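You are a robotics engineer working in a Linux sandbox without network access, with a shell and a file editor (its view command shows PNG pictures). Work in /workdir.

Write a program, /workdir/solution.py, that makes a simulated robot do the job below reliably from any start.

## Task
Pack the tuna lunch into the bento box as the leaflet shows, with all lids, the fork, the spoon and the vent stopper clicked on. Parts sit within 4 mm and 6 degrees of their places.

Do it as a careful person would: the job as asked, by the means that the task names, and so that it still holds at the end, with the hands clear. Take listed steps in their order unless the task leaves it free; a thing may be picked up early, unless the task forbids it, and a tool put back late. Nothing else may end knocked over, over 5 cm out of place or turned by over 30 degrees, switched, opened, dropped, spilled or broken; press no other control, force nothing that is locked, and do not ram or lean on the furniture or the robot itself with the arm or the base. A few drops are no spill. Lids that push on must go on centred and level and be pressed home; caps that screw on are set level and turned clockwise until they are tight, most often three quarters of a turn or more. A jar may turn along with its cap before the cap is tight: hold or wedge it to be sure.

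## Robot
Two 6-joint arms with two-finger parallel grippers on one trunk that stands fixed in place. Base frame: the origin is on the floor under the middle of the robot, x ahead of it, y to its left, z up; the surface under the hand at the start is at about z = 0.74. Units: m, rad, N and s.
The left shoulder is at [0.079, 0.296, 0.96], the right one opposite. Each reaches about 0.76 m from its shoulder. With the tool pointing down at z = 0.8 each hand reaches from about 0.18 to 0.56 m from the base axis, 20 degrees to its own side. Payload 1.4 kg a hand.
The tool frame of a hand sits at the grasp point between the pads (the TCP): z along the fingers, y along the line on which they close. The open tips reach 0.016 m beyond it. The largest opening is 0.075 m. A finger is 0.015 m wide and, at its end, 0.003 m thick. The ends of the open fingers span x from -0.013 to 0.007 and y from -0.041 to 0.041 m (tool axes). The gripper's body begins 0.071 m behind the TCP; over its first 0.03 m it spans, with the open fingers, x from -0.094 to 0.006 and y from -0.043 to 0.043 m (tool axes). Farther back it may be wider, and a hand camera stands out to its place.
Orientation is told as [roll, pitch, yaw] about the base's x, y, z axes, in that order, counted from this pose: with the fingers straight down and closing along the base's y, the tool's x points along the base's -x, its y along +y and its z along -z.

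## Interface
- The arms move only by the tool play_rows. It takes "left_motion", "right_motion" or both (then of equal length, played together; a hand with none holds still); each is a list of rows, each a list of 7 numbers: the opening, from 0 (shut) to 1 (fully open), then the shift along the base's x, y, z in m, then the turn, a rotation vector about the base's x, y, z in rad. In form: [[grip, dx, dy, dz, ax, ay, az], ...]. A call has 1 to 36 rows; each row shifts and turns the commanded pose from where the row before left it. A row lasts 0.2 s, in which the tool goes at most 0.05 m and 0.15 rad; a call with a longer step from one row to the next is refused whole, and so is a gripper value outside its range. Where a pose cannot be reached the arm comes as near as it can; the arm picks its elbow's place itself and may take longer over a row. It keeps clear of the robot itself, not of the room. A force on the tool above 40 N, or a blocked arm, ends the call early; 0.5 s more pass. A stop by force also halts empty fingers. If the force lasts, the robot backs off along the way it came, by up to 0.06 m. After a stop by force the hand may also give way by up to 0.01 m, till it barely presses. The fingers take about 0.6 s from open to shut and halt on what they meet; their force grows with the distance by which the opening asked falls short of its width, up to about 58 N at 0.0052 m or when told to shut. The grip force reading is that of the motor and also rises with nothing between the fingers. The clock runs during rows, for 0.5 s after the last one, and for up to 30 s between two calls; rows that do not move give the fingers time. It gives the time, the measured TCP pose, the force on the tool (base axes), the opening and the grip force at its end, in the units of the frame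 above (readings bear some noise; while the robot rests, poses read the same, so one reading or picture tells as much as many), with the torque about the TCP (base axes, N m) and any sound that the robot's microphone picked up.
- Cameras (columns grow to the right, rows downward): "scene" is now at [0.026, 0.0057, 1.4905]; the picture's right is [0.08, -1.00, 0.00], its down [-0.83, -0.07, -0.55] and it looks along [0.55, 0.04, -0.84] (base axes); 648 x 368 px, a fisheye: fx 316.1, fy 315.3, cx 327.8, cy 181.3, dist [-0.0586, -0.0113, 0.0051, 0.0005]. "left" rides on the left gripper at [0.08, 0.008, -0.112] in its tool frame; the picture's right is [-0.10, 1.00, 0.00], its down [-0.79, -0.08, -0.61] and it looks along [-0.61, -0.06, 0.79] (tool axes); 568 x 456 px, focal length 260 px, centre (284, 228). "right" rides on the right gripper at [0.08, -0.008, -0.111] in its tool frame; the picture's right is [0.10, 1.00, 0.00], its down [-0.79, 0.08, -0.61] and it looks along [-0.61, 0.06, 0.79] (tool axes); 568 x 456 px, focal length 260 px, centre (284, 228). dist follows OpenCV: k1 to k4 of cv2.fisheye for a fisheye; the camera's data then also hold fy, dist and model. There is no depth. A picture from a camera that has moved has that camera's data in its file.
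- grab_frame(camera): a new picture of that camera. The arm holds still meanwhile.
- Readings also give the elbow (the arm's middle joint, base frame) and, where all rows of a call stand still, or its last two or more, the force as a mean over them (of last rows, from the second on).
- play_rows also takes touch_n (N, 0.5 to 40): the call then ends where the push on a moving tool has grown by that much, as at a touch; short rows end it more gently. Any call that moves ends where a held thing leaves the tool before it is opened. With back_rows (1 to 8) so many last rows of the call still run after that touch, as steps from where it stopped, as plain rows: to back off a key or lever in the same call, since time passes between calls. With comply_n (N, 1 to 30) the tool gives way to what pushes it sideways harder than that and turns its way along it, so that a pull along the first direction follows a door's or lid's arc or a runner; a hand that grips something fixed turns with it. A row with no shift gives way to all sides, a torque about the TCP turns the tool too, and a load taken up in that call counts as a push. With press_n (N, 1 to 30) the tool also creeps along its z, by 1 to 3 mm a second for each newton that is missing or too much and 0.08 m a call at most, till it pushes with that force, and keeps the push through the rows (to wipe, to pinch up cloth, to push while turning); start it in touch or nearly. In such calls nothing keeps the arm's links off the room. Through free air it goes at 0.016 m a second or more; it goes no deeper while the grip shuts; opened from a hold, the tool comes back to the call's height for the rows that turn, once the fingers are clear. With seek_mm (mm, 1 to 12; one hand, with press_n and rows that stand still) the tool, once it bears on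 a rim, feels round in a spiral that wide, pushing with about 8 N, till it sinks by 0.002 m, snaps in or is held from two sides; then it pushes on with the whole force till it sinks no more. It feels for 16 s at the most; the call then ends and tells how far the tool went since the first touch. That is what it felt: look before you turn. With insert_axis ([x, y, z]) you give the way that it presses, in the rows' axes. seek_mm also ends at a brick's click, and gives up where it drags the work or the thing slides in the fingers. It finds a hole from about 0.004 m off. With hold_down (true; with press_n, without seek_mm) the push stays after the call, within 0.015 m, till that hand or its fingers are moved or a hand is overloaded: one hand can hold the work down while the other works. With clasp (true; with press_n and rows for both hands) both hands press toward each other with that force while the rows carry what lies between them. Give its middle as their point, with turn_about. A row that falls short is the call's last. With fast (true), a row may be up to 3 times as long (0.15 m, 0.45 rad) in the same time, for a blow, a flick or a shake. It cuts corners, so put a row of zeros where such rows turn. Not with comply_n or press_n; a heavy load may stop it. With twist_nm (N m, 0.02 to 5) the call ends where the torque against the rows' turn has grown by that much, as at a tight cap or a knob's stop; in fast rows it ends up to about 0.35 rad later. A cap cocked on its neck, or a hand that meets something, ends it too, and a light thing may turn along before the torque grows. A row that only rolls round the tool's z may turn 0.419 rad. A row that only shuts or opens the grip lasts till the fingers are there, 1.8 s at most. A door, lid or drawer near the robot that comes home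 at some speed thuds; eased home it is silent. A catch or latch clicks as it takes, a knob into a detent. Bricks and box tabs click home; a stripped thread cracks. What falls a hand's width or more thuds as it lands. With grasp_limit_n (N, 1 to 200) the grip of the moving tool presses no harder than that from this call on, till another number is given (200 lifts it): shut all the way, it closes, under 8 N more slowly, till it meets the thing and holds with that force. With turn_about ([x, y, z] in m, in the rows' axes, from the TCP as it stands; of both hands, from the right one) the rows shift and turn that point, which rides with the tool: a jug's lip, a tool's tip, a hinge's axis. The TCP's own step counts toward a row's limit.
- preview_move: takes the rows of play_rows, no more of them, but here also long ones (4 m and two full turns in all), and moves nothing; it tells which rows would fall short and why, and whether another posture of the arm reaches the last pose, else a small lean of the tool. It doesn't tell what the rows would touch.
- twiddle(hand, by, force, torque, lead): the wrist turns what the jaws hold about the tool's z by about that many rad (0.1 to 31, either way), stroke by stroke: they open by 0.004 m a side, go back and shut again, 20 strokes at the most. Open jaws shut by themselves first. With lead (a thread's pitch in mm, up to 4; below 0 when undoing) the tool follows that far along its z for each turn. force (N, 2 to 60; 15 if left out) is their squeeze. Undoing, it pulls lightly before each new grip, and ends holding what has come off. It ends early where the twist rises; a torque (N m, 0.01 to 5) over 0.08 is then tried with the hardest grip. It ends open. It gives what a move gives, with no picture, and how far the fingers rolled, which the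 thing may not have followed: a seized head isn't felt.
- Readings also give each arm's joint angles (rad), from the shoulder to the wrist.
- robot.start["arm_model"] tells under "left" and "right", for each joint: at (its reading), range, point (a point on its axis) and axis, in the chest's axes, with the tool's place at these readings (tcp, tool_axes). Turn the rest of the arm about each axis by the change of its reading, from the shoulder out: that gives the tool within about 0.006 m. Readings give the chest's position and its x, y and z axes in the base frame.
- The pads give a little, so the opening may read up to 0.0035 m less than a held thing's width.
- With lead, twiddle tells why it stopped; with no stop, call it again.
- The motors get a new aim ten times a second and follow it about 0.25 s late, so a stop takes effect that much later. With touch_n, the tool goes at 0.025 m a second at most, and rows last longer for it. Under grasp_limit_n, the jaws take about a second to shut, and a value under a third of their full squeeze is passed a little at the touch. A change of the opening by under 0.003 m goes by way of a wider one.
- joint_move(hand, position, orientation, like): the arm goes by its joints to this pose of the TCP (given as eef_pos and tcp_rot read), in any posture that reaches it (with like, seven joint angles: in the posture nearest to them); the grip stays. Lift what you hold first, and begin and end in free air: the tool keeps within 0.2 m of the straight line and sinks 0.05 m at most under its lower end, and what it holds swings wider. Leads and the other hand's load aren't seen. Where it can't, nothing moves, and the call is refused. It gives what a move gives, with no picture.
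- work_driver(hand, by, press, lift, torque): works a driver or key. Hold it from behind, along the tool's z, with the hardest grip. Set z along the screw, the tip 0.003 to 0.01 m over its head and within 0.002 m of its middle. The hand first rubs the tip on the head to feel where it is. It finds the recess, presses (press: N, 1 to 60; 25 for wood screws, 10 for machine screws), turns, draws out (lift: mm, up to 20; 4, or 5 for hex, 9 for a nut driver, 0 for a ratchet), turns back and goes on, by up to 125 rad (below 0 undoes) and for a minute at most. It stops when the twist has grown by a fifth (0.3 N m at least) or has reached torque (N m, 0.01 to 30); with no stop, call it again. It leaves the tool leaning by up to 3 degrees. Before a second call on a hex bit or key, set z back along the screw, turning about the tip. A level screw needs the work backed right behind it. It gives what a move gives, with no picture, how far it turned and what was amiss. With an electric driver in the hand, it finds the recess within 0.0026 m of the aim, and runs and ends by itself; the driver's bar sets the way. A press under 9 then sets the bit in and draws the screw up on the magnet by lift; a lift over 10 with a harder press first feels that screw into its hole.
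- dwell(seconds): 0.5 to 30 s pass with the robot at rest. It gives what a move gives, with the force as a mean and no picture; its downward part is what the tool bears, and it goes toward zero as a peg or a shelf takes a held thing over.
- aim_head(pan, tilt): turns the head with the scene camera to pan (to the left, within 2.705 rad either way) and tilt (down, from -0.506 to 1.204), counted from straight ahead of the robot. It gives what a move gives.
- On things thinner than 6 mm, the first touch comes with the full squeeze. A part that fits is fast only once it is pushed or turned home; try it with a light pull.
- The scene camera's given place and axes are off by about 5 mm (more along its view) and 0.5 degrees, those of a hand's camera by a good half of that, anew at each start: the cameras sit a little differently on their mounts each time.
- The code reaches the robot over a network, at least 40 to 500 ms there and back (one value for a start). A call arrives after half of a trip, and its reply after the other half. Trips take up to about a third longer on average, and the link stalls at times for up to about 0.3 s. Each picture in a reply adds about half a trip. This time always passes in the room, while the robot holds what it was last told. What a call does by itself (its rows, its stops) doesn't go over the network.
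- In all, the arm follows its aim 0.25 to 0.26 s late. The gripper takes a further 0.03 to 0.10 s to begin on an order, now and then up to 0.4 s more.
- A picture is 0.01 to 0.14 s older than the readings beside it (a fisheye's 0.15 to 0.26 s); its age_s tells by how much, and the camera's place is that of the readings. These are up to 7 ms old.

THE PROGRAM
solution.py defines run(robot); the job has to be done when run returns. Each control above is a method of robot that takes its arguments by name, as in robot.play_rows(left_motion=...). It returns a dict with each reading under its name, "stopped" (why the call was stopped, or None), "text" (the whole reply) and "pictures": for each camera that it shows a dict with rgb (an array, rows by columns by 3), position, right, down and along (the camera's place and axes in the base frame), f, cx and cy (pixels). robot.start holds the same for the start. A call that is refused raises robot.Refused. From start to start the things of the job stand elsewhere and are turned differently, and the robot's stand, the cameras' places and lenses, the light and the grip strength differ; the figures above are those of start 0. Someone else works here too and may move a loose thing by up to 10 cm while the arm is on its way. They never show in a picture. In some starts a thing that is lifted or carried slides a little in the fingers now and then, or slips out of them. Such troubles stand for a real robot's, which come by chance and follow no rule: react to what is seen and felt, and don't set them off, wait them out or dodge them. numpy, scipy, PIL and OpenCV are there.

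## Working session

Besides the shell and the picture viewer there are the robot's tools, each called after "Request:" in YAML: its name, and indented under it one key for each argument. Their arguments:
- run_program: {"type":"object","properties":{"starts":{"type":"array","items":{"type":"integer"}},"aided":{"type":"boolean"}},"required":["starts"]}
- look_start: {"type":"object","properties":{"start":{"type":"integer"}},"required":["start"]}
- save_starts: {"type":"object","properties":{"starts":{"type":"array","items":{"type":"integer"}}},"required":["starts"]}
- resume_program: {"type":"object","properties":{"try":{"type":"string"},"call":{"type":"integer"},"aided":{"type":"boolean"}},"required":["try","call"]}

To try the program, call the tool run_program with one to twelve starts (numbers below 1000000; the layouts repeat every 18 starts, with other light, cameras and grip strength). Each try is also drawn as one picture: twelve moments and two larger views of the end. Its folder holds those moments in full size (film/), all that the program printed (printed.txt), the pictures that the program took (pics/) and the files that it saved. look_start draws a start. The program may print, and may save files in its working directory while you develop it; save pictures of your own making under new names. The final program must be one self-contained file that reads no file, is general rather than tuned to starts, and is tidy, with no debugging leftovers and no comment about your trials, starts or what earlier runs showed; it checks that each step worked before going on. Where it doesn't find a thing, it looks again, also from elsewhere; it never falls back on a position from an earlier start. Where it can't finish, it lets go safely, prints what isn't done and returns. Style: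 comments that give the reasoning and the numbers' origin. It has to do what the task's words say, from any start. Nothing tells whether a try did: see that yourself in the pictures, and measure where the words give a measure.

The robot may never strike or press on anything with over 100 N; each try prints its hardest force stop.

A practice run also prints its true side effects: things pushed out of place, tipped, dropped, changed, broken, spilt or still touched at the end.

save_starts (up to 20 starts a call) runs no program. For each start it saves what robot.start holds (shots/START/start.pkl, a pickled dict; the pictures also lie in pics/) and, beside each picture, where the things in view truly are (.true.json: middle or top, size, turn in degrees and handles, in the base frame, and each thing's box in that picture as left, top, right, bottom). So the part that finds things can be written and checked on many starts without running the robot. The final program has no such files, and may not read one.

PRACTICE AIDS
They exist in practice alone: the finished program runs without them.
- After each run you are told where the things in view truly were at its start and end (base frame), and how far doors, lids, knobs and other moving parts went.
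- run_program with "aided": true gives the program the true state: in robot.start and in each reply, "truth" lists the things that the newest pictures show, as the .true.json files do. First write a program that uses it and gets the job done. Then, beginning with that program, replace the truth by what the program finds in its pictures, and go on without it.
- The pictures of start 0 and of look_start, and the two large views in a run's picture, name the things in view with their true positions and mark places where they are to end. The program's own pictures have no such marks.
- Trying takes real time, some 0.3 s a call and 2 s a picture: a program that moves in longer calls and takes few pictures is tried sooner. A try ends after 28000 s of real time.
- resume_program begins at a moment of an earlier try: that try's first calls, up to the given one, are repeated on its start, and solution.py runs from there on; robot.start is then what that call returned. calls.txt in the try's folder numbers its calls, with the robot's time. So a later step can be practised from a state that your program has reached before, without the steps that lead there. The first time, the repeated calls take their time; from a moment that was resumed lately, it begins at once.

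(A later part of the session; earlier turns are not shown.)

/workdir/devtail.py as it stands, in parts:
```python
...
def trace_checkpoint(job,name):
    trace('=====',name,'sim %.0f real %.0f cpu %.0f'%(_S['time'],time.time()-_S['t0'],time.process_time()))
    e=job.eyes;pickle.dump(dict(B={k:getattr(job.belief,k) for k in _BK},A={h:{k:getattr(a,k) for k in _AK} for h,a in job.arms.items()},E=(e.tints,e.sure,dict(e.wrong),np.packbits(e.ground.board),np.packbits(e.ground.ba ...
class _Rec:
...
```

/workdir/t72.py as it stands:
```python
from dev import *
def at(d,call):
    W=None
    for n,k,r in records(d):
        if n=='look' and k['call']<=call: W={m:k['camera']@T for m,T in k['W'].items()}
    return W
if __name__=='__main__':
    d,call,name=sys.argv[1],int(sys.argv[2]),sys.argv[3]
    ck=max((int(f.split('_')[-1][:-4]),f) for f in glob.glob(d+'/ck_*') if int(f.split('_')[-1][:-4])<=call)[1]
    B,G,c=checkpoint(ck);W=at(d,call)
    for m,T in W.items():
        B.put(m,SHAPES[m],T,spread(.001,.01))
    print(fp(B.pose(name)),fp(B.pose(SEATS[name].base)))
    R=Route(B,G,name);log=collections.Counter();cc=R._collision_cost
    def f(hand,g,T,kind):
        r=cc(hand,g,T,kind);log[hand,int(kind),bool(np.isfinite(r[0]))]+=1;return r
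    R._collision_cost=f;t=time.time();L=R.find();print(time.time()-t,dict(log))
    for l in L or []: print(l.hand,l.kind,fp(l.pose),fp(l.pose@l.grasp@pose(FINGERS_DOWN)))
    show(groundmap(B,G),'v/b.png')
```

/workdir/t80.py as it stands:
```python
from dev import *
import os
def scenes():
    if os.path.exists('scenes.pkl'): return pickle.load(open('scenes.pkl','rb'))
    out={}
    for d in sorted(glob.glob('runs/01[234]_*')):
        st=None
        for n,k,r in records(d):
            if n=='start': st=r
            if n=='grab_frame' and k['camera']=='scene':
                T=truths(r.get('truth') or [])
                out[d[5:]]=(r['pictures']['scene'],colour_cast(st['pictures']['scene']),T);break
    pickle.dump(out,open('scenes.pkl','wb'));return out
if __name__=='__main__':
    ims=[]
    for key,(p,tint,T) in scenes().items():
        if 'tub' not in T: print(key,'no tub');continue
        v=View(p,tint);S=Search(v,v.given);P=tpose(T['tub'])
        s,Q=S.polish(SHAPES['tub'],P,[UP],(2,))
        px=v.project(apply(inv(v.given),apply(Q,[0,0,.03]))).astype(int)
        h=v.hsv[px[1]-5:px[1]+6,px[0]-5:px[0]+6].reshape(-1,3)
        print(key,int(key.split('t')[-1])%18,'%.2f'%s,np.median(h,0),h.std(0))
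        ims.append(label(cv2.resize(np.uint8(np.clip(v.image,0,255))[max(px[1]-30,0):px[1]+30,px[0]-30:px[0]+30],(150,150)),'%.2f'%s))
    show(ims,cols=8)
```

```bash
cd /workdir && cat t34.py t82.py dev.py build.py
```

```text
from dev import *
import json,dev
ST={0:(.54,.62),1:(.31,.29),4:(.585,.435),5:(.55,.43),12:(.64,.62),13:(.55,.39),16:(.52,.30),17:(.25,.40)}
for st in map(int,sys.argv[1:]):
    s=pickle.load(open(f'shots/{st}/start.pkl','rb'));B=Belief(s);T={}
    for c in('scene','left','right'): T.update(truths(json.load(open(f'shots/{st}/pics/000_{c}.true.json'))['things']))
    for n,t in T.items():
        P=tpose(t)
        if t['tilt']>45: P=flat(*t['centre'][:2],.74,1)@stance(n,np.pi/2)
        B.put(n,SHAPES[n],P,spread(.001,.01))
    if st in ST: B.put('stopper',SHAPES['stopper'],flat(*ST[st],.74)@stance('stopper',np.pi*(st==5)),spread(.001,.01))
    G=Ground();G.bare[:]=(G.points[...,0]>max(.19,T['long divider']['centre'][0]-.2))&(G.points[...,0]<.58)&(G.points[...,1]<T['long divider']['centre'][1]-.08);line=[];t0=time.time()
    for n in SEATS:
        if n in B.parent:
            R=Route(B,G,n);R.cost=0;dev.trace=lambda *a:setattr(R,'cost',a[1]);L=R.direct() or R.find();sn=n[:3]+('L' if n.endswith(' lid') else '')
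            if L is None: line.append(sn+' NONE')
            elif R.cost>1.0 or (L[-1].pose@L[-1].grasp)[2,0]<-.55: line.append('%s %.1f '%(sn,R.cost)+'D'*int(L[0].kind==DRAG)+'>'.join('%s%.0f'%(l.hand[0].upper() if l.kind!=HAND_OVER else l.hand[0],np.arccos(-l.grasp[2,2])/DEG*-np.sign(l.grasp[2,0])) for l in L[::2]))
        B.put(n,SHAPES[n],SEATS[n].pose,spread(.001,.01),SEATS[n].base)
    print(st,'%.0fs'%(time.time()-t0),' | '.join(line))
from t80 import *
import dev
ims=[];st=pickle.load(open('shots/0/start.pkl','rb'))
sel=sys.argv[1:] 
for key,(p,tint,T) in scenes().items():
    if sel and key[-2:] not in sel: continue
    r=dev._Fake(st);r.next=p;job=Job(r);e=job.eyes;e.tints['scene']=tint;t=time.time();e.search('scene');B=job.belief;G=e.ground
    bad=[n for n in T if n in SHAPES and (n not in B.parent or norm(B.pose(n)[:2,3]-T[n]['centre'][:2])>.025)]
    print(key,int(key[-2:])%18,'%.1f'%(time.time()-t),[(n,'-' if n not in B.parent else np.round(B.pose(n)[:2,3]*1000)) for n in bad])
    im=groundmap(B,G)[::2,::2].copy();im[G.sheet[::-1,::-1],2]=255
    ims.append(label(im[50:,40:500],key))
show(ims[:12],cols=3)
import glob,pickle,time,sys
def source(pat='[a-y]*.py'): return ''.join(open(f).read() for f in sorted(glob.glob('/workdir/src/'+pat)))
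exec(compile(source(),'src','exec'))
from ld import records
np.set_printoptions(linewidth=200,suppress=True,precision=2)
def draw(view,items,others=(),scale=2,crop=None):
    im=cv2.resize(np.clip(view.image,0,255).astype(np.uint8),None,fx=scale,fy=scale,interpolation=cv2.INTER_CUBIC)
    for i,(m,T) in enumerate(items):
        e=visible_edges(view,m,T,[*others,*items[:i],*items[i+1:]])
        for u,c in zip(e['pixel'],e['contrast']): cv2.circle(im,tuple(np.round(((u+.5)*scale-.5)*16).astype(int)),12,(255,0,255) if c else (255,255,0),-1,cv2.LINE_AA,4)
    if crop is not None: crop=[int(max(c,0)*scale) for c in crop];im=im[crop[1]:crop[3],crop[0]:crop[2]]
    return im
def around(view,m,T,others=(),size=300,more=()):
    uv=view.project(apply(T,m.corners));lo,hi=np.maximum(uv.min(0),0),np.minimum(uv.max(0),[view.width,view.height]);c=(lo+hi)/2;w=max((hi-lo).max()/2+8,20)
    sc=int(np.clip(np.ceil(size/2/w),1,8));im=draw(view,[(m,T),*more],others,sc,(*(c-w),*(c+w)))
    if im.size==0: return np.zeros((size,size,3),np.uint8)
    f=size/max(im.shape[:2]);return cv2.resize(im,None,fx=f,fy=f,interpolation=cv2.INTER_AREA)
def label(im,t): im=np.ascontiguousarray(im);cv2.putText(im,str(t),(2,12),0,0.45,(0,0,0),3);cv2.putText(im,str(t),(2,12),0,0.45,(255,255,255),1);return im
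def show(ims,out='/workdir/v/a.png',cols=1):
    if not isinstance(ims,list): ims=[ims]
    h=max(i.shape[0] for i in ims);w=max(i.shape[1] for i in ims);W=np.zeros((h*((len(ims)+cols-1)//cols),w*cols,3),np.uint8)
    for k,i in enumerate(ims): W[k//cols*h:k//cols*h+i.shape[0],k%cols*w:k%cols*w+i.shape[1]]=i
    cv2.imwrite(out,W[...,::-1])
def optimise(mk,par,V,free,its=3,sig=(0.002,0.02),prior=1.0,zero_mean=False):
    """V: [view,T,others,(cov about the guess T0)]"""
    par=dict(par)
    for it in range(its):
        M=mk(par);Ms=[]
        for k in free:
            for d in (0.01,-0.01):
                m=mk({**par,k:par[k]+d})
                if len(m.edges)==len(M.edges): break
            Ms.append((m,d))
        A=np.eye(len(free))/prior**2;b=np.zeros(len(free));sc=[];rs=[]
        for e in V:
            v=e[0];cov=e[3] if len(e)>3 else spread(*sig);F=Fit(v,M,e[1],cov,e[2],tries=6)
            if F.score==0: continue
            T=F.T;S=F.edges;S['point']=edge_points(M,T,S['index'])['point'];S['pixel']=v.project(S['point']);J=edge_jacobian(v,S,apply(T,M.middle))
            x=difference(T@flat(*M.middle),e[1]@flat(*M.middle))
            if len(e)<4: e[1]=T;x*=0
            K=np.stack([((v.project(edge_points(m,T,S['index'])['point'])-S['pixel'])*S['normal']).sum(1)/d for m,d in Ms],1);w=F.w*0.3;r=F.residual
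            H=(J.T*w)@J+np.linalg.inv(cov);C=(J.T*w)@K
            A+=(K.T*w)@K-C.T@np.linalg.solve(H,C);b+=(K.T*w)@r-C.T@np.linalg.solve(H,(J.T*w)@r-np.linalg.solve(cov,x));sc.append(F.score);rs.append(np.sqrt((w*r*r).sum()/w.sum()))
        x=np.linalg.solve(A,b)
        for k,d in zip(free,x): par[k]+=d*1.3
    print('n %d score %.3f rms %.3f'%(len(sc),np.mean(sc),np.mean(rs)),{k:round(float(par[k]),2) for k in free})
    return par
NAME={'bento box':'box','tuna salad tub':'tub','salad tub lid':'tub lid','cracker pack':'crackers','bento lid':'lid','lunch fork':'fork','lunch spoon':'spoon','vent stopper':'stopper'}
def truths(L): return {NAME.get(t['name'],t['name']):t for t in L}
def tpose(t):
    T=flat(*t['centre'][:2],t['centre'][2]-t['size'][2]/2,t['yaw']*DEG)
    return T@flat(0,-.003) if t['name']=='long divider' else T
def trace(*a): pass
SHOW=np.array([1e3,1e3,1e3,57.3,57.3,57.3]);trace_truth=trace_move=trace_reply=trace_look=trace_checkpoint=trace
def checkpoint(path):
    c=pickle.load(open(path,'rb'));B=Belief(c['start']);B.__dict__.update(c['B']);B.shape.update({n:SHAPES[n] for n in B.nominal});G=Ground()
    G.board,G.bare=[np.unpackbits(x)[:250*560].reshape(250,560)>0 for x in c['E'][3:5]];G.outer[:]=1;return B,G,c
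def fp(T): return '<%s %s>'%(np.round(T[:3,3]*1000),np.round(np.degrees(Rotation.from_matrix(T[:3,:3]).as_euler('xyz'))))
def groundmap(B,G):
    im=np.dstack([G.bare*120+G.board*100,G.bare*120+G.board*60,G.bare*120]).astype(np.uint8)
    for n in B.parent:
        cells=(apply(B.pose(n),SHAPES[n].corners)[:,1::-1]-G.CORNER[::-1])/G.CELL;cv2.polylines(im,[cv2.convexHull(np.int32(cells))],True,(0,255,0))
    return cv2.resize(im[::-1,::-1],None,fx=2,fy=2,interpolation=cv2.INTER_NEAREST)
class _Fake:
    class Refused(Exception): pass
    def __init__(s,start): s.start=start;s.next=None
    def grab_frame(s,camera): return dict(pictures={camera:s.next})
def fakejob(path):
    c=pickle.load(open(path,'rb'));r=_Fake(c['start']);job=Job(r);B=job.belief;B.__dict__.update(c['B']);B.shape.update({n:SHAPES[n] for n in B.nominal})
    for h,a in c['A'].items(): job.arms[h].__dict__.update(a)
    e=job.eyes;e.tints,e.sure,w,b,b2=c['E'][:5];e.ground.board,e.ground.bare=[np.unpackbits(x)[:250*560].reshape(250,560)>0 for x in(b,b2)];job.done=c['done'];return job
def pictures(d):
    out={};i=0
    for n,k,r in records(d):
        if n=='start': pass
        if n=='grab_frame': last=(k['camera'],r['pictures'][k['camera']])
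        if n=='look': out[k['pic']]=(*last,k)
    return out
def _fm(a):
    if isinstance(a,np.ndarray) and a.shape==(4,4): return fp(a)
    if isinstance(a,(float,np.floating)): return '%.2f'%a
    if isinstance(a,(list,tuple)): return '('+' '.join(map(_fm,a))+')'
    return str(a)
def verbose(*only):
    global trace
    trace=lambda *a: print(*map(_fm,a)) if not only or a[0] in only else None
"""build.py [dev [resume=path] [stop=name]] | final"""
import sys,glob,re
src=''.join(open(f).read() for f in sorted(glob.glob('/workdir/src/[a-y]*.py')))
o=dict(a.split('=',1) for a in sys.argv[2:])
if sys.argv[1]=='dev': src+='\nRESUME=%r;STOP=%r;DROP=%r\n'%(o.get('resume') and '/workdir/'+o['resume'],o.get('stop'),o.get('drop','0'))+open('/workdir/devtail.py').read()
else: src=open('/workdir/src/z_head.txt').read()+re.sub(r'(?m)^ *trace\w*\(.*\n','',src)
compile(src,'solution.py','exec');open('/workdir/solution.py','w').write(src)
```

```bash
cd /workdir && export OMP_NUM_THREADS=1 OPENBLAS_NUM_THREADS=1 && sed -i "s/for k in('unclicked','ribs')/for k in('unclicked','ribs','handled')/; s/for k in('shunned','pressed','surveyed')/for k in('shunned','pressed','surveyed','dropped')/" devtail.py && grep -n "TEAL" src/*.py | head -4 && time python t34.py 0 1 2 8 9 10 12 14 16 && python t85.py runs/019_start36 448 "mayonnaise pot" 1 | tail -8
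```

```text
src/b2_parts.py:4:TEAL, BLUE, PURPLE, RED, ORANGE, YELLOW, GREEN, LIME, RUST, WHITE, DARK, WOOD, BAMBOO, TUNA = range(14)
src/b2_parts.py:8:    solids = [Solid(TEAL, oblong(128, 88, 6), 0, 62, 1.2, oblong(125, 85, 3), 4)]
src/b2_parts.py:9:    solids += [Solid(TEAL, oval(24, at=(x, -49)), 4, 13, 0, oval(21.5, at=(x, -49)), 4) for x in (-78, 0, 78)]
src/b2_parts.py:11:        solids += [Solid(TEAL, oblong(1.2, 15, at=(78 + s * 27.7, 37)), 4, 13),
0 12s ice 3.8 R30>L-5 | tub 2.3 R-0>L-15 | tubL 2.0 R-0>L-20 | cra 1.7 R10>L-0 | lid 1.9 L-0>L-0
1 21s sho 2.4 L30 | ice 2.6 R-0>L20 | tub 1.8 R-0>L20 | tubL 2.1 R-10>L20 | cel 2.3 R50>L10 | cra 0.0 R50 | spo 3.0 L20
2 12s sho 3.9 L30 | ice 6.4 R50>L-0 | tub 2.4 R30>L-10 | may 1.8 R-0>L10 | cel 0.0 R40 | mayL 1.8 R-0>L-0 | cra 0.0 R40 | spo 3.3 L40
8 18s lon 4.5 L45>r30 | may 0.0 R40 | mayL 0.0 R40 | lid 2.1 L-0>L10 | spo 2.4 L-5>R20 | for 2.4 L-10>L10
9 14s sho 2.4 L30 | ice 6.5 R40>L10 | tub 0.0 L40 | tubL 2.1 R-0>L20 | may 2.3 R50>L10 | cra 0.0 R40
10 14s cel 3.7 R-60>R10 | mayL 2.7 R-30>R20
12 11s oni 2.1 R30>L10 | celL 0.0 R40 | cra 0.0 L40 | sto 2.7 L50>L-5
14 7s lon 6.7 L-15>r75>l30 | may 2.0 R-30>L10 | lid 2.0 L-0>L-0 | spo 2.3 L-10>L-0 | for 2.4 L-20>L-0
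16 33s ice 4.0 L50>L10 | tubL 1.8 R-0>L10 | mayL 2.2 R-30>L10 | oniL 3.0 DL10
l <[212. 222. 792.] [-0. 15.  3.]> room 0.688 body 8.7 5.0 near 2.6 box ground 35.4 own 20.0 cost 0.5+0.5
l <[211. 222. 792.] [-0. 10.  3.]> room 0.614 body 4.9 0.6 near 4.1 box ground 35.3 own 20.0 cost 0.7+inf
l <[212. 222. 786.] [-0. 15.  3.]> room 0.682 body 4.5 0.4 near -0.4 box ground 29.4 own 20.0 cost 0.7+inf
l <[211. 223. 792.] [-0. 10. 18.]> room 0.573 body 4.9 0.4 near -0.3 long divider ground 35.4 own 20.0 cost 0.7+inf
l <[212. 223. 792.] [-0. 15. 18.]> room 0.639 body 8.7 5.2 near -1.7 long divider ground 35.4 own 20.0 cost 0.5+inf
l <[213. 223. 792.] [-0. 20.  3.]> room 0.761 body 14.0 10.0 near -1.9 box ground 35.4 own 20.0 cost 0.3+1.0
l <[212. 222. 792.] [ -0.  15. -12.]> room 0.719 body 8.7 4.7 near -2.5 box ground 35.3 own 20.0 cost 0.5+inf
r <[211. 220. 786.] [ -0.  15. -42.]> room 0.164 body 3.1 15.2 near -2.5 box ground 29.3 own 20.0 cost 0.8+inf
real	2m22.294s
user	2m20.115s
sys	0m1.782s
```

```bash
cd /workdir && export OMP_NUM_THREADS=1 OPENBLAS_NUM_THREADS=1 && time python t82.py 2>&1 | tail -40
```

```text
012_start18 0 4.3 []
012_start19 1 3.6 []
012_start21 3 3.7 []
012_start22 4 4.1 []
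012_start25 7 4.8 []
012_start27 9 4.6 []
012_start31 13 3.9 []
012_start33 15 4.4 []
013_start23 5 4.3 []
013_start24 6 4.4 [('celery pot', array([ 556., -356.])), ('onion pot', array([ 338., -230.]))]
013_start26 8 4.1 []
013_start28 10 4.5 [('celery pot', array([ 230., -160.])), ('celery pot lid', array([ 226., -453.]))]
013_start29 11 3.3 []
013_start30 12 3.7 []
013_start32 14 4.3 [('mayonnaise pot', array([298.,  -7.])), ('celery pot', array([ 363., -286.])), ('onion pot', array([ 396., -100.])), ('mayonnaise pot lid', array([ 237., -332.]))]
013_start34 16 3.0 []
013_start35 17 3.2 []
013_start37 1 3.6 []
013_start38 2 3.8 []
013_start39 3 4.0 []
014_start41 5 3.9 []
014_start42 6 4.6 []
014_start44 8 4.4 []
014_start45 9 4.3 []
014_start46 10 4.7 []
014_start48 12 4.3 []
014_start49 13 4.3 []
014_start50 14 4.3 [('mayonnaise pot', array([282.,   5.])), ('mayonnaise pot lid', array([ 227., -318.]))]
014_start51 15 4.4 []
014_start52 16 3.3 [('short divider', array([508., 646.]))]
014_start53 17 4.6 []
014_start55 1 3.6 []
real	2m18.674s
user	2m17.158s
sys	0m0.858s
```

```bash
cd /workdir && python build.py dev && cp -r src src_020 && echo ok
```

```text
ok
```

Request:
run_program:
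  starts: [74,77,80,81,82,84,85,86,87,88,90,91]
  aided: true

```text
start 74: the program ran to its end; ended at 2115 s after 1186 calls; force stops 0; side effects: lb fork is still touched; picture: runs/020_start74/film.png
truly, at the start (base frame, m): bento box middle [0.532, 0.106, 0.771], turned -86.0 degrees; long divider middle [0.531, 0.344, 0.776], turned 0.0 degrees; short divider middle [0.672, 0.488, 0.776], turned -90.0 degrees; ice pack middle [0.63, -0.14, 0.758], turned -90.0 degrees; tuna salad tub middle [0.545, -0.14, 0.766], turned -90.0 degrees; cracker pack middle [0.551, -0.367, 0.769], turned 67.0 degrees; mayonnaise pot middle [0.468, -0.352, 0.77], turned -45.0 degrees; celery pot middle [0.699, -0.185, 0.76], turned -18.0 degrees; onion pot middle [0.38, -0.007, 0.76], turned -166.0 degrees; salad tub lid middle [0.469, -0.098, 0.755], turned 83.0 degrees; mayonnaise pot lid middle [0.47, -0.444, 0.745], turned -68.0 degrees; celery pot lid middle [0.361, -0.081, 0.755], turned 132.0 degrees; onion pot lid middle [0.373, -0.283, 0.755], turned 53.0 degrees; bento lid middle [0.501, 0.463, 0.767], turned 0.0 degrees; lunch fork middle [0.456, 0.295, 0.762], turned 0.0 degrees; lunch spoon middle [0.606, 0.295, 0.762], turned 0.0 degrees
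truly, at the end (base frame, m): bento box middle [0.536, 0.053, 0.771], turned -80.0 degrees; cracker pack middle [0.586, -0.018, 0.766], turned 10.0 degrees; bento lid middle [0.536, 0.053, 0.812], turned -80.0 degrees; lunch fork middle [0.121, 0.61, 0.973], turned 78.0 degrees; lunch spoon middle [0.582, 0.125, 0.816], turned -80.0 degrees; vent stopper middle [0.381, 0.186, 0.748], turned 177.0 degrees; food board middle [0.506, -0.232, 0.745], turned -89.0 degrees; bento leaflet middle [0.845, 0.135, 0.873], turned -86.0 degrees
elf.tints[camera])
                ~~~~~~~~~~~~~~~~~~~~~^^^^^^^^^^^^^^^
  File "solution.py", line 2735, in g
    if time.time()-_S['t0']>3300 or _S['calls']>1500: raise RuntimeError('dev cap')
                                                      ^^^^^^^^^^^^^^^^^^^^^^^^^^^^^
RuntimeError: dev cap

start 77: the program ran to its end; ended at 1572 s after 750 calls; force stops 0; side effects: none; picture: runs/020_start77/film.png
truly, at the start (base frame, m): bento box middle [0.413, 0.155, 0.771], turned 3.0 degrees; long divider middle [0.343, 0.449, 0.776], turned -1.0 degrees; short divider middle [0.487, 0.59, 0.776], turned -91.0 degrees; ice pack middle [0.553, -0.113, 0.755], turned -33.0 degrees; tuna salad tub middle [0.372, -0.07, 0.766], turned -157.0 degrees; cracker pack middle [0.249, -0.086, 0.772], turned -176.0 degrees; mayonnaise pot middle [0.218, -0.286, 0.76], turned -156.0 degrees; celery pot middle [0.235, -0.209, 0.77], turned -79.0 degrees; onion pot middle [0.249, -0.008, 0.77], turned -130.0 degrees; salad tub lid middle [0.395, -0.18, 0.755], turned -90.0 degrees; mayonnaise pot lid middle [0.484, -0.261, 0.753], turned 14.0 degrees; celery pot lid middle [0.219, 0.1, 0.745], turned 165.0 degrees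; onion pot lid middle [0.218, 0.209, 0.745], turned -22.0 degrees; bento lid middle [0.311, 0.63, 0.767], turned -132.0 degrees; lunch fork middle [0.267, 0.401, 0.762], turned -1.0 degrees; lunch spoon middle [0.417, 0.398, 0.762], turned -1.0 degrees
truly, at the end (base frame, m): bento box middle [0.417, 0.157, 0.771], turned 2.0 degrees; mayonnaise pot lid middle [0.511, -0.284, 0.745], turned -37.0 degrees; bento lid middle [0.417, 0.157, 0.812], turned 2.0 degrees; lunch fork middle [0.419, 0.102, 0.814], turned 2.0 degrees; lunch spoon middle [0.415, 0.212, 0.814], turned 3.0 degrees; vent stopper middle [0.517, 0.161, 0.809], turned -66.0 degrees; checked napkin middle [0.311, -0.482, 0.755], its own corners [[0.336, -0.448, 0.741], [0.372, -0.575, 0.741], [0.337, -0.439, 0.749], [0.252, -0.387, 0.741]], 31% lying open; lid board middle [0.345, 0.518, 0.751], turned -91.0 degrees; food board middle [0.355, -0.11, 0.745], turned -90.0 degrees

start 80: the program ran to its end; ended at 1248 s after 660 calls; force stops 0; side effects: none; picture: runs/020_start80/film.png
truly, at the start (base frame, m): bento box middle [0.439, 0.055, 0.771], turned 173.0 degrees; long divider middle [0.395, 0.363, 0.776], turned -2.0 degrees; short divider middle [0.541, 0.501, 0.776], turned -92.0 degrees; ice pack middle [0.53, -0.14, 0.758], turned -90.0 degrees; tuna salad tub middle [0.445, -0.14, 0.766], turned -90.0 degrees; cracker pack middle [0.613, -0.24, 0.762], turned 142.0 degrees; mayonnaise pot middle [0.254, -0.389, 0.76], turned 89.0 degrees; celery pot middle [0.353, -0.247, 0.77], turned -81.0 degrees; onion pot middle [0.241, 0.069, 0.76], turned -72.0 degrees; salad tub lid middle [0.44, -0.392, 0.751], turned 115.0 degrees; mayonnaise pot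 lid middle [0.326, -0.34, 0.755], turned 70.0 degrees; celery pot lid middle [0.439, -0.258, 0.755], turned 63.0 degrees; onion pot lid middle [0.247, -0.039, 0.745], turned -118.0 degrees; bento lid middle [0.37, 0.483, 0.767], turned -2.0 degrees; lunch fork middle [0.318, 0.316, 0.762], turned -2.0 degrees; lunch spoon middle [0.468, 0.311, 0.762], turned -2.0 degrees
truly, at the end (base frame, m): bento box middle [0.442, 0.054, 0.771], turned 173.0 degrees; bento lid middle [0.442, 0.054, 0.812], turned 173.0 degrees; lunch fork middle [0.449, 0.109, 0.814], turned 173.0 degrees; lunch spoon middle [0.436, -0.001, 0.814], turned 173.0 degrees; vent stopper middle [0.343, 0.066, 0.809], turned -81.0 degrees; checked napkin middle [0.361, -0.582, 0.755], its own corners [[0.386, -0.549, 0.741], [0.422, -0.675, 0.741], [0.387, -0.539, 0.749], [0.302, -0.487, 0.741]], 31% lying open; food board middle [0.405, -0.21, 0.745], turned -90.0 degrees; lid board middle [0.398, 0.432, 0.751], turned -92.0 degrees

start 81: the program ran to its end; ended at 1575 s after 741 calls; force stops 0; side effects: none; picture: runs/020_start81/film.png
truly, at the start (base frame, m): bento box middle [0.475, 0.168, 0.771], turned -95.0 degrees; long divider middle [0.468, 0.425, 0.776], turned 0.0 degrees; short divider middle [0.609, 0.568, 0.776], turned -90.0 degrees; ice pack middle [0.61, -0.173, 0.758], turned -74.0 degrees; tuna salad tub middle [0.413, -0.209, 0.766], turned -74.0 degrees; cracker pack middle [0.651, -0.28, 0.767], turned -179.0 degrees; mayonnaise pot middle [0.694, -0.145, 0.76], turned -167.0 degrees; celery pot middle [0.477, -0.343, 0.76], turned 3.0 degrees; onion pot middle [0.327, 0.066, 0.76], turned -7.0 degrees; salad tub lid middle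 [0.495, -0.23, 0.755], turned -90.0 degrees; mayonnaise pot lid middle [0.298, -0.225, 0.755], turned 2.0 degrees; celery pot lid middle [0.423, -0.081, 0.755], turned 34.0 degrees; onion pot lid middle [0.295, -0.084, 0.755], turned -135.0 degrees; bento lid middle [0.438, 0.544, 0.767], turned 0.0 degrees; lunch fork middle [0.392, 0.376, 0.762], turned 0.0 degrees; lunch spoon middle [0.543, 0.375, 0.762], turned 0.0 degrees
truly, at the end (base frame, m): bento box middle [0.475, 0.167, 0.771], turned -94.0 degrees; bento lid middle [0.475, 0.167, 0.813], turned -94.0 degrees; lunch fork middle [0.42, 0.172, 0.815], turned -94.0 degrees; lunch spoon middle [0.53, 0.164, 0.815], turned -94.0 degrees; vent stopper middle [0.468, 0.068, 0.81], turned 171.0 degrees; checked napkin middle [0.411, -0.532, 0.755], its own corners [[0.436, -0.498, 0.741], [0.472, -0.625, 0.741], [0.437, -0.489, 0.749], [0.352, -0.437, 0.741]], 31% lying open; lid board middle [0.468, 0.494, 0.751], turned -90.0 degrees; food board middle [0.455, -0.16, 0.745], turned -90.0 degrees

start 82: the program ran to its end; ended at 961 s after 532 calls; force stops 0; side effects: none; picture: runs/020_start82/film.png
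truly, at the start (base frame, m): bento box middle [0.344, 0.044, 0.771], turned -76.0 degrees; long divider middle [0.365, 0.297, 0.776], turned 5.0 degrees; short divider middle [0.493, 0.452, 0.776], turned -85.0 degrees; ice pack middle [0.513, -0.102, 0.756], turned 83.0 degrees; tuna salad tub middle [0.501, -0.242, 0.766], turned 84.0 degrees; cracker pack middle [0.311, -0.43, 0.767], turned 5.0 degrees; mayonnaise pot middle [0.267, -0.235, 0.77], turned 47.0 degrees; celery pot middle [0.23, -0.449, 0.76], turned 176.0 degrees; onion pot middle [0.576, -0.269, 0.76], turned -111.0 degrees; salad tub lid middle [0.437, -0.415, 0.754], turned 115.0 degrees; mayonnaise pot lid middle [0.22, -0.322, 0.755], turned -108.0 degrees; celery pot lid middle [0.23, -0.16, 0.755], turned 114.0 degrees; onion pot lid middle [0.297, -0.34, 0.755], turned -63.0 degrees; bento lid middle [0.318, 0.48, 0.767], turned 124.0 degrees; lunch fork middle [0.293, 0.241, 0.762], turned 5.0 degrees; lunch spoon middle [0.443, 0.254, 0.762], turned 5.0 degrees
truly, at the end (base frame, m): bento box middle [0.344, 0.044, 0.771], turned -76.0 degrees; bento lid middle [0.344, 0.044, 0.813], turned -76.0 degrees; lunch fork middle [0.29, 0.031, 0.815], turned -76.0 degrees; lunch spoon middle [0.397, 0.057, 0.815], turned -76.0 degrees; vent stopper middle [0.367, -0.053, 0.81], turned 21.0 degrees; food board middle [0.355, -0.26, 0.745], turned -90.0 degrees; checked napkin middle [0.311, -0.632, 0.755], its own corners [[0.336, -0.599, 0.741], [0.372, -0.725, 0.741], [0.337, -0.589, 0.749], [0.252, -0.537, 0.741]], 31% lying open; lid board middle [0.359, 0.365, 0.751], turned -85.0 degrees

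start 84: the program ran to its end; ended at 1523 s after 648 calls; force stops 0; side effects: none; picture: runs/020_start84/film.png
truly, at the start (base frame, m): bento box middle [0.332, 0.22, 0.771], turned 89.0 degrees; long divider middle [0.415, 0.481, 0.776], turned 0.0 degrees; short divider middle [0.556, 0.626, 0.776], turned -90.0 degrees; ice pack middle [0.434, -0.076, 0.758], turned -117.0 degrees; tuna salad tub middle [0.507, 0.188, 0.756], turned 137.0 degrees; cracker pack middle [0.244, -0.282, 0.767], turned -166.0 degrees; mayonnaise pot middle [0.287, 0.053, 0.765], turned -84.0 degrees; celery pot middle [0.59, 0.014, 0.766], turned -90.0 degrees; onion pot middle [0.601, -0.068, 0.76], turned 91.0 degrees; salad tub lid middle [0.551, -0.255, 0.752], turned -97.0 degrees; mayonnaise pot lid middle [0.264, -0.125, 0.755], turned 47.0 degrees; celery pot lid middle [0.377, -0.308, 0.745], turned -179.0 degrees; onion pot lid middle [0.34, -0.113, 0.755], turned 23.0 degrees; bento lid middle [0.383, 0.645, 0.767], turned 162.0 degrees; lunch fork middle [0.34, 0.432, 0.762], turned 0.0 degrees; lunch spoon middle [0.49, 0.432, 0.762], turned 0.0 degrees
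truly, at the end (base frame, m): bento box middle [0.334, 0.22, 0.771], turned 90.0 degrees; short divider middle [0.297, 0.25, 0.77], turned 0.0 degrees; ice pack middle [0.297, 0.173, 0.752], turned 89.0 degrees; tuna salad tub middle [0.297, 0.172, 0.776], turned 90.0 degrees; cracker pack middle [0.296, 0.297, 0.766], turned 180.0 degrees; salad tub lid middle [0.297, 0.172, 0.79], turned -90.0 degrees; bento lid middle [0.41, 0.211, 0.816], turned 90.0 degrees; lunch fork middle [0.34, 0.432, 0.762], turned 0.0 degrees; lunch spoon middle [0.49, 0.432, 0.762], turned 0.0 degrees; checked napkin middle [0.361, -0.482, 0.755], its own corners [[0.386, -0.449, 0.741], [0.422, -0.575, 0.741], [0.387, -0.439, 0.749], [0.302, -0.387, 0.741]], 31% lying open; lid board middle [0.415, 0.55, 0.751], turned -90.0 degrees; food board middle [0.405, -0.11, 0.745], turned -90.0 degrees

start 85: the program ran to its end; ended at 988 s after 538 calls; force stops 0; side effects: none; picture: runs/020_start85/film.png
truly, at the start (base frame, m): bento box middle [0.376, 0.007, 0.771], turned -90.0 degrees; long divider middle [0.34, 0.236, 0.776], turned 0.0 degrees; short divider middle [0.48, 0.381, 0.776], turned -90.0 degrees; ice pack middle [0.499, -0.283, 0.758], turned -127.0 degrees; tuna salad tub middle [0.395, -0.24, 0.766], turned -90.0 degrees; cracker pack middle [0.547, -0.431, 0.768], turned -169.0 degrees; mayonnaise pot middle [0.511, -0.14, 0.76], turned 114.0 degrees; celery pot middle [0.313, -0.22, 0.77], turned -46.0 degrees; onion pot middle [0.225, -0.307, 0.77], turned 72.0 degrees; salad tub lid middle [0.278, -0.5, 0.75], turned 91.0 degrees; mayonnaise pot lid middle [0.196, -0.417, 0.755], turned -57.0 degrees; celery pot lid middle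 [0.229, -0.089, 0.745], turned -170.0 degrees; onion pot lid middle [0.392, -0.348, 0.755], turned -166.0 degrees; bento lid middle [0.309, 0.355, 0.767], turned 0.0 degrees; lunch fork middle [0.265, 0.187, 0.762], turned 0.0 degrees; lunch spoon middle [0.415, 0.188, 0.762], turned 0.0 degrees
truly, at the end (base frame, m): bento box middle [0.377, 0.007, 0.771], turned -90.0 degrees; bento lid middle [0.377, 0.007, 0.812], turned -90.0 degrees; lunch fork middle [0.322, 0.008, 0.814], turned -90.0 degrees; lunch spoon middle [0.432, 0.007, 0.814], turned -90.0 degrees; vent stopper middle [0.376, -0.093, 0.809], turned -70.0 degrees; food board middle [0.355, -0.31, 0.745], turned -90.0 degrees; checked napkin middle [0.311, -0.682, 0.755], its own corners [[0.336, -0.649, 0.741], [0.372, -0.775, 0.741], [0.337, -0.639, 0.749], [0.252, -0.587, 0.741]], 31% lying open; lid board middle [0.34, 0.305, 0.751], turned -90.0 degrees

start 86: the program ran to its end; ended at 1301 s after 602 calls; force stops 0; side effects: none; picture: runs/020_start86/film.png
truly, at the start (base frame, m): bento box middle [0.368, 0.141, 0.771], turned -176.0 degrees; long divider middle [0.346, 0.424, 0.776], turned 0.0 degrees; ice pack middle [0.497, -0.041, 0.758], turned 18.0 degrees; tuna salad tub middle [0.27, -0.146, 0.766], turned 170.0 degrees; cracker pack middle [0.586, -0.204, 0.762], turned 163.0 degrees; mayonnaise pot middle [0.225, -0.324, 0.765], turned 63.0 degrees; celery pot middle [0.342, -0.271, 0.77], turned -10.0 degrees; onion pot middle [0.372, -0.09, 0.77], turned 66.0 degrees; salad tub lid middle [0.466, -0.325, 0.752], turned 80.0 degrees; mayonnaise pot lid middle [0.287, -0.001, 0.751], turned 7.0 degrees; celery pot lid middle [0.508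, -0.148, 0.755], turned 92.0 degrees; onion pot lid middle [0.375, -0.376, 0.745], turned 53.0 degrees; bento lid middle [0.326, 0.609, 0.767], turned 79.0 degrees; lunch fork middle [0.27, 0.375, 0.762], turned 0.0 degrees; lunch spoon middle [0.421, 0.374, 0.762], turned 0.0 degrees; vent stopper middle [0.537, 0.244, 0.748], turned -132.0 degrees
truly, at the end (base frame, m): bento box middle [0.367, 0.14, 0.771], turned -177.0 degrees; bento lid middle [0.367, 0.14, 0.812], turned -177.0 degrees; lunch fork middle [0.365, 0.195, 0.814], turned -177.0 degrees; lunch spoon middle [0.371, 0.085, 0.814], turned -177.0 degrees; vent stopper middle [0.267, 0.135, 0.809], turned 51.0 degrees; checked napkin middle [0.311, -0.532, 0.755], its own corners [[0.336, -0.499, 0.741], [0.372, -0.625, 0.741], [0.337, -0.489, 0.749], [0.252, -0.437, 0.741]], 31% lying open; lid board middle [0.347, 0.493, 0.751], turned -90.0 degrees; food board middle [0.355, -0.16, 0.745], turned -90.0 degrees

start 87: the program ran to its end; ended at 1138 s after 621 calls; force stops 0; side effects: none; picture: runs/020_start87/film.png
truly, at the start (base frame, m): bento box middle [0.382, 0.042, 0.771], turned 90.0 degrees; long divider middle [0.353, 0.287, 0.776], turned 2.0 degrees; short divider middle [0.489, 0.435, 0.776], turned -88.0 degrees; ice pack middle [0.522, -0.272, 0.758], turned -169.0 degrees; tuna salad tub middle [0.355, -0.171, 0.766], turned 102.0 degrees; cracker pack middle [0.302, -0.428, 0.768], turned -161.0 degrees; mayonnaise pot middle [0.573, -0.353, 0.76], turned 40.0 degrees; celery pot middle [0.31, -0.274, 0.77], turned 109.0 degrees; onion pot middle [0.221, -0.032, 0.76], turned -56.0 degrees; salad tub lid middle [0.395, -0.33, 0.755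], turned -90.0 degrees; mayonnaise pot lid middle [0.196, -0.392, 0.754], turned 14.0 degrees; celery pot lid middle [0.418, -0.475, 0.745], turned 154.0 degrees; onion pot lid middle [0.198, -0.271, 0.755], turned 141.0 degrees; bento lid middle [0.319, 0.405, 0.767], turned 2.0 degrees; lunch fork middle [0.279, 0.235, 0.762], turned 2.0 degrees; lunch spoon middle [0.429, 0.24, 0.762], turned 2.0 degrees
truly, at the end (base frame, m): bento box middle [0.395, 0.042, 0.771], turned 90.0 degrees; bento lid middle [0.395, 0.042, 0.812], turned 90.0 degrees; lunch fork middle [0.45, 0.042, 0.814], turned 90.0 degrees; lunch spoon middle [0.34, 0.042, 0.814], turned 90.0 degrees; vent stopper middle [0.395, 0.142, 0.809], turned 124.0 degrees; food board middle [0.355, -0.26, 0.745], turned -90.0 degrees; checked napkin middle [0.311, -0.632, 0.755], its own corners [[0.336, -0.599, 0.741], [0.372, -0.725, 0.741], [0.337, -0.589, 0.749], [0.252, -0.537, 0.741]], 31% lying open; lid board middle [0.351, 0.356, 0.751], turned -88.0 degrees

start 88: the program ran to its end; ended at 1527 s after 726 calls; force stops 0; side effects: none; picture: runs/020_start88/film.png
truly, at the start (base frame, m): bento box middle [0.371, 0.226, 0.771], turned -92.0 degrees; long divider middle [0.36, 0.469, 0.776], turned 4.0 degrees; short divider middle [0.49, 0.623, 0.776], turned -86.0 degrees; ice pack middle [0.573, -0.116, 0.748], turned -71.0 degrees; tuna salad tub middle [0.477, -0.019, 0.766], turned -84.0 degrees; cracker pack middle [0.247, -0.01, 0.772], turned 0.0 degrees; mayonnaise pot middle [0.365, -0.009, 0.77], turned -21.0 degrees; celery pot middle [0.209, -0.21, 0.77], turned -5.0 degrees; salad tub lid middle [0.406, -0.267, 0.753], turned 72.0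 degrees; mayonnaise pot lid middle [0.219, -0.31, 0.745], turned -82.0 degrees; celery pot lid middle [0.41, -0.134, 0.755], turned 67.0 degrees; onion pot lid middle [0.218, 0.109, 0.745], turned -67.0 degrees; bento lid middle [0.311, 0.657, 0.767], turned -119.0 degrees; lunch fork middle [0.289, 0.415, 0.762], turned 4.0 degrees; lunch spoon middle [0.438, 0.426, 0.762], turned 4.0 degrees; vent stopper middle [0.52, 0.302, 0.748], turned -17.0 degrees
truly, at the end (base frame, m): bento box middle [0.37, 0.227, 0.771], turned -92.0 degrees; bento lid middle [0.37, 0.227, 0.812], turned -92.0 degrees; lunch fork middle [0.315, 0.229, 0.814], turned -92.0 degrees; lunch spoon middle [0.425, 0.225, 0.814], turned -92.0 degrees; vent stopper middle [0.366, 0.127, 0.809], turned -103.0 degrees; checked napkin middle [0.311, -0.482, 0.755], its own corners [[0.336, -0.449, 0.741], [0.372, -0.575, 0.741], [0.337, -0.439, 0.749], [0.252, -0.387, 0.741]], 31% lying open; lid board middle [0.355, 0.538, 0.751], turned -86.0 degrees; food board middle [0.355, -0.11, 0.745], turned -90.0 degrees

start 90: the program ran to its end; ended at 1861 s after 798 calls; force stops 0; side effects: none; picture: runs/020_start90/film.png
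truly, at the start (base frame, m): bento box middle [0.296, 0.273, 0.771], turned 3.0 degrees; long divider middle [0.351, 0.466, 0.776], turned 0.0 degrees; short divider middle [0.49, 0.612, 0.776], turned -90.0 degrees; ice pack middle [0.582, -0.079, 0.748], turned 52.0 degrees; tuna salad tub middle [0.476, -0.068, 0.766], turned 95.0 degrees; cracker pack middle [0.543, -0.238, 0.768], turned -46.0 degrees; mayonnaise pot middle [0.222, -0.016, 0.77], turned -158.0 degrees; celery pot middle [0.473, 0.055, 0.765], turned 101.0 degrees; onion pot middle [0.501, 0.163, 0.76], turned 32.0 degrees; salad tub lid middle [0.392, -0.231, 0.755], turned 143.0 degrees; mayonnaise pot lid middle [0.36, -0.106, 0.755], turned -155.0 degrees; celery pot lid middle [0.255, -0.151, 0.755], turned -165.0 degrees; onion pot lid middle [0.347, 0.089, 0.745], turned -67.0 degrees; bento lid middle [0.301, 0.658, 0.767], turned -86.0 degrees; lunch fork middle [0.276, 0.417, 0.762], turned 0.0 degrees; lunch spoon middle [0.426, 0.418, 0.762], turned 0.0 degrees
truly, at the end (base frame, m): bento box middle [0.296, 0.274, 0.771], turned 3.0 degrees; mayonnaise pot lid middle [0.36, -0.106, 0.755], turned -155.0 degrees; bento lid middle [0.296, 0.275, 0.813], turned 3.0 degrees; lunch fork middle [0.299, 0.22, 0.815], turned 4.0 degrees; lunch spoon middle [0.292, 0.33, 0.815], turned 3.0 degrees; vent stopper middle [0.396, 0.281, 0.81], turned 83.0 degrees; checked napkin middle [0.311, -0.482, 0.755], its own corners [[0.336, -0.449, 0.741], [0.372, -0.575, 0.741], [0.337, -0.439, 0.749], [0.252, -0.387, 0.741]], 31% lying open; lid board middle [0.35, 0.535, 0.751], turned -90.0 degrees; food board middle [0.345, -0.118, 0.745], turned -86.0 degrees

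start 91: the program ran to its end; ended at 1270 s after 670 calls; force stops 0; side effects: none; picture: runs/020_start91/film.png
truly, at the start (base frame, m): bento box middle [0.505, 0.183, 0.771], turned -98.0 degrees; long divider middle [0.469, 0.435, 0.776], turned 7.0 degrees; short divider middle [0.59, 0.595, 0.776], turned -83.0 degrees; ice pack middle [0.47, -0.208, 0.758], turned -100.0 degrees; tuna salad tub middle [0.46, -0.347, 0.761], turned 164.0 degrees; cracker pack middle [0.341, -0.333, 0.767], turned 8.0 degrees; mayonnaise pot middle [0.302, -0.114, 0.77], turned -24.0 degrees; celery pot middle [0.681, -0.115, 0.76], turned 129.0 degrees; onion pot middle [0.374, -0.231, 0.77], turned -142.0 degrees; salad tub lid middle [0.589, -0.301, 0.755], turned 116.0 degrees; mayonnaise pot lid middle [0.373, -0.131, 0.755], turned 179.0 degrees; celery pot lid middle [0.322, -0.024, 0.755], turned 70.0 degrees; onion pot lid middle [0.292, 0.054, 0.745], turned 72.0 degrees; bento lid middle [0.424, 0.549, 0.767], turned 7.0 degrees; lunch fork middle [0.4, 0.376, 0.762], turned 7.0 degrees; lunch spoon middle [0.549, 0.396, 0.762], turned 7.0 degrees
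truly, at the end (base frame, m): bento box middle [0.506, 0.186, 0.771], turned -98.0 degrees; bento lid middle [0.506, 0.186, 0.812], turned -98.0 degrees; lunch fork middle [0.452, 0.194, 0.814], turned -98.0 degrees; lunch spoon middle [0.561, 0.179, 0.814], turned -98.0 degrees; vent stopper middle [0.492, 0.087, 0.809], turned -148.0 degrees; checked napkin middle [0.411, -0.532, 0.755], its own corners [[0.436, -0.499, 0.741], [0.472, -0.625, 0.741], [0.437, -0.489, 0.749], [0.352, -0.437, 0.741]], 31% lying open; lid board middle [0.451, 0.497, 0.751], turned -83.0 degrees; food board middle [0.446, -0.162, 0.745], turned -89.0 degrees
```

```bash
cd /workdir && python sm.py 020 2>&1 | cut -c1-260 | head -90
```

```text
020_start74 1186 END sim 2114 real 3301 cpu 223 MB 508 last for
    ice@101 g2; tub@151 g2; may@251 g2; mayL@343 g2; spo@507 p15 g17 [1070:it slipped out of , 1076:it has gone from i, 1084:it has gone from i, 1092:it has gone from i, 1098:it has gone from i, 1106:it has gone from i] FAILED; for@1114 ["1146:its seat cant be
020_start77 750 END sim 1572 real 2404 cpu 227 MB 366 last stp
    SD@55 ["62:it isnt where it "]; ice@102 [109:it has gone from i, 127:the fingers met so]; tub@154 g2 [164:it slipped out of ]; tubL@194 p5; may@323 g2 ["351:it cant be seen i", "355:it isnt where it ", "374:the fingers didnt", 380:it has gone from i, 386:i
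020_start80 660 END sim 1248 real 1820 cpu 109 MB 257 last stp
    LD@0 g2; SD@76 p2; ice@125 g2 [144:it has slid in the]; tubL@206 p2 g2; mayL@354 p2; oniL@419 p2; LID@482 g2; spo@539 g2; for@579 g2;
020_start81 741 END sim 1575 real 2363 cpu 199 MB 216 last stp
    LD@0 p2; ice@113 g2; tubL@188 g3 ["201:the fingers didnt"]; may@266 g2; mayL@353 p2; stp@535 g2 [541:it has gone from i, 557:it has gone from i, 571:it has gone from i, 587:it has gone from i, 601:it has gone from i, 615:it has gone from i];
020_start82 532 END sim 961 real 1537 cpu 122 MB 277 last stp
    LD@0 [34:it has slid in the]; cel@209 g3 [224:it slipped out of ]; mayL@292 g2;
020_start84 648 END sim 1523 real 2405 cpu 397 MB 265 last stp
    LD@0 p2; tubL@154 p2 g2; cel@250 g2; oni@295 g2 [307:it has slid in the]; cra@428 g2; LID@476 [489:it has slid in the, 491:it slipped out of , "501:it isnt where it ", 511:no way was found t, "521:it isnt where it ", 535:it has gone from i] FAILED;
020_start85 538 END sim 988 real 1443 cpu 71 MB 184 last stp
    spo@403 p2 g2; stp@498 p2;
020_start86 602 END sim 1300 real 1817 cpu 107 MB 232 last stp
    LD@0 g3; may@232 g2; LID@416 g2 [449:what it goes on ca]; spo@481 g2; for@518 g2; stp@556 [562:it has gone from i];
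020_start87 621 END sim 1138 real 1680 cpu 123 MB 256 last stp
    mayL@244 p2 g2 ["255:the arm didnt get", "261:the arm didnt get", "267:the arm didnt get", "273:the arm didnt get", 290:it has gone from i, 309:it has slid in the]; oniL@374 p2; spo@500 g2; stp@574 g2;
020_start88 726 END sim 1526 real 2305 cpu 237 MB 197 last stp
    ice@101 g2; tubL@169 g2 [173:it has gone from i]; mayL@315 g2 [319:it has gone from i]; for@608 p3 g3;
020_start90 798 END sim 1861 real 2924 cpu 331 MB 330 last stp
    SD@56 [72:it has slid in the]; ice@98 g2; tub@141 g2 [148:it has gone from i]; tubL@190 g2; may@240 ["281:it cant be seen i", "295:it isnt where it ", 328:it has gone from i, 344:it has gone from i, 360:it has gone from i, 376:it has gone from i] FAILED; c
020_start91 670 END sim 1270 real 1878 cpu 117 MB 200 last stp
    LD@0 [51:it has slid in the]; ice@135 g2; tub@185 g4 ["198:the fingers didnt", "211:the fingers didnt"]; tubL@256 g2; cel@343 g2; spo@571 [573:it has gone from i]; stp@624 p2;
```

```bash
cd /workdir && cat tr.sh; W=190 ./tr.sh 020_start90 240 345 | head -90
```

```text
#!/bin/bash
# tr.sh RUN from to [all]
f=$(ls -d /workdir/runs/$1*|head -1)/trace.txt
if [ "$4" = all ]; then P='^$'; else P='^[0-9]+ (track|identify|again|search|calibrate|look .*\) $)'; fi
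awk -v a=${2:-0} -v b=${3:-99999} '($1+0>0 || a==0) && $1+0>=a && $1+0<=b' $f | grep -Ev "$P" | sed -E 's/ +/ /g;s/\[ /[/g;s/ \]/]/g;s/\.0+ / /g;s/\. / /g;s/\.\]/]/g;s/.foot_top_z.: //;s/ age 0//' | cut -c1-${W:-150}
240 seated tub lid True True True [-0.1 -0 0.1 -0 -0 -0]
240 truth tub lid [-49.2 36.6 51] yaw -180 {'tilt': 0, [0.786, 0.796]} box (0.296 0.275 0.771) 3.000
240 ===== mayonnaise pot sim 526 real 875 cpu 54
253 cost 2.266
253 route mayonnaise pot ((left 0 20 [214 -12 792] 57 0) (left 1 20 [211 223 792] 44 0.005))
260 at grasp [0.9 -1.6 0.7 -0.3 -0.1 0.1]
261 gap mayonnaise pot 0.039 <[-12.9 2.1 47.2] [-179.7 20.1 -180]>
261 route mayonnaise pot ((left 1 20 [212 223 793] 44 0.005))
262 watcher None
263 aimed [0.3 -0 80.5 2.2 -1.8 0]
265 look left pic 68 (mayonnaise pot box) MISSING
265 aimed [-0.2 1 23.8 0.2 -0.4 0]
271 creep [0.7 -0.3 11.7 0.1 0 -0]
272 probe 9 [0.4 -0.9 5.5 -0.2 -0.5 -0] [1.2 0.7 1.1]
273 down 3.500 [0.8 -0.5 4.7 -0.1 -0.4 -0] [-2 0.9 1.9]
277 look left pic 69 (mayonnaise pot) MISSING
279 look left pic 70 (mayonnaise pot) MISSING
281 look left pic 71 (mayonnaise pot) MISSING
281 seated mayonnaise pot False False False [1.2 -0.6 4.9 -0.1 -0.5 -0]
281 truth mayonnaise pot [-77.7 -49 24] yaw 173 {'tilt': 0, [0.744, 0.784]} box (0.296 0.274 0.771) 3.000
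281 TROUBLE mayonnaise pot it can't be seen in its place
287 look left pic 74 (mayonnaise pot) MISSING
289 look left pic 75 (mayonnaise pot) MISSING
291 look left pic 76 (mayonnaise pot) MISSING
293 look left pic 77 (mayonnaise pot) MISSING
295 look left pic 78 (mayonnaise pot) MISSING
295 TROUBLE mayonnaise pot it isn't where it seemed to be
318 look right pic 88 (mayonnaise pot) MISSING
320 look right pic 89 (mayonnaise pot) MISSING
322 look right pic 90 (mayonnaise pot) MISSING
324 look right pic 91 (mayonnaise pot) MISSING
326 cost 8.031
326 route mayonnaise pot ((right 0 70 [241 -436 777] 51 0) (right 2 70 [289 -107 789] 57 0) (left 2 15 [292 -96 798] 57 0) (left 1 15 [212 223 792] 44 0.005))
328 look right pic 93 (mayonnaise pot) MISSING
328 TROUBLE mayonnaise pot it has gone from its place
334 look right pic 96 (mayonnaise pot) MISSING
336 look right pic 97 (mayonnaise pot) MISSING
338 look right pic 98 (mayonnaise pot) MISSING
340 look right pic 99 (mayonnaise pot) MISSING
342 cost 7.402
342 route mayonnaise pot ((right 0 70 [241 -436 776] 51 0) (right 2 70 [291 -107 789] 57 0) (left 2 15 [292 -96 798] 57 0) (left 1 15 [212 223 792] 44 0.005))
344 look right pic 101 (mayonnaise pot) MISSING
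344 TROUBLE mayonnaise pot it has gone from its place
```

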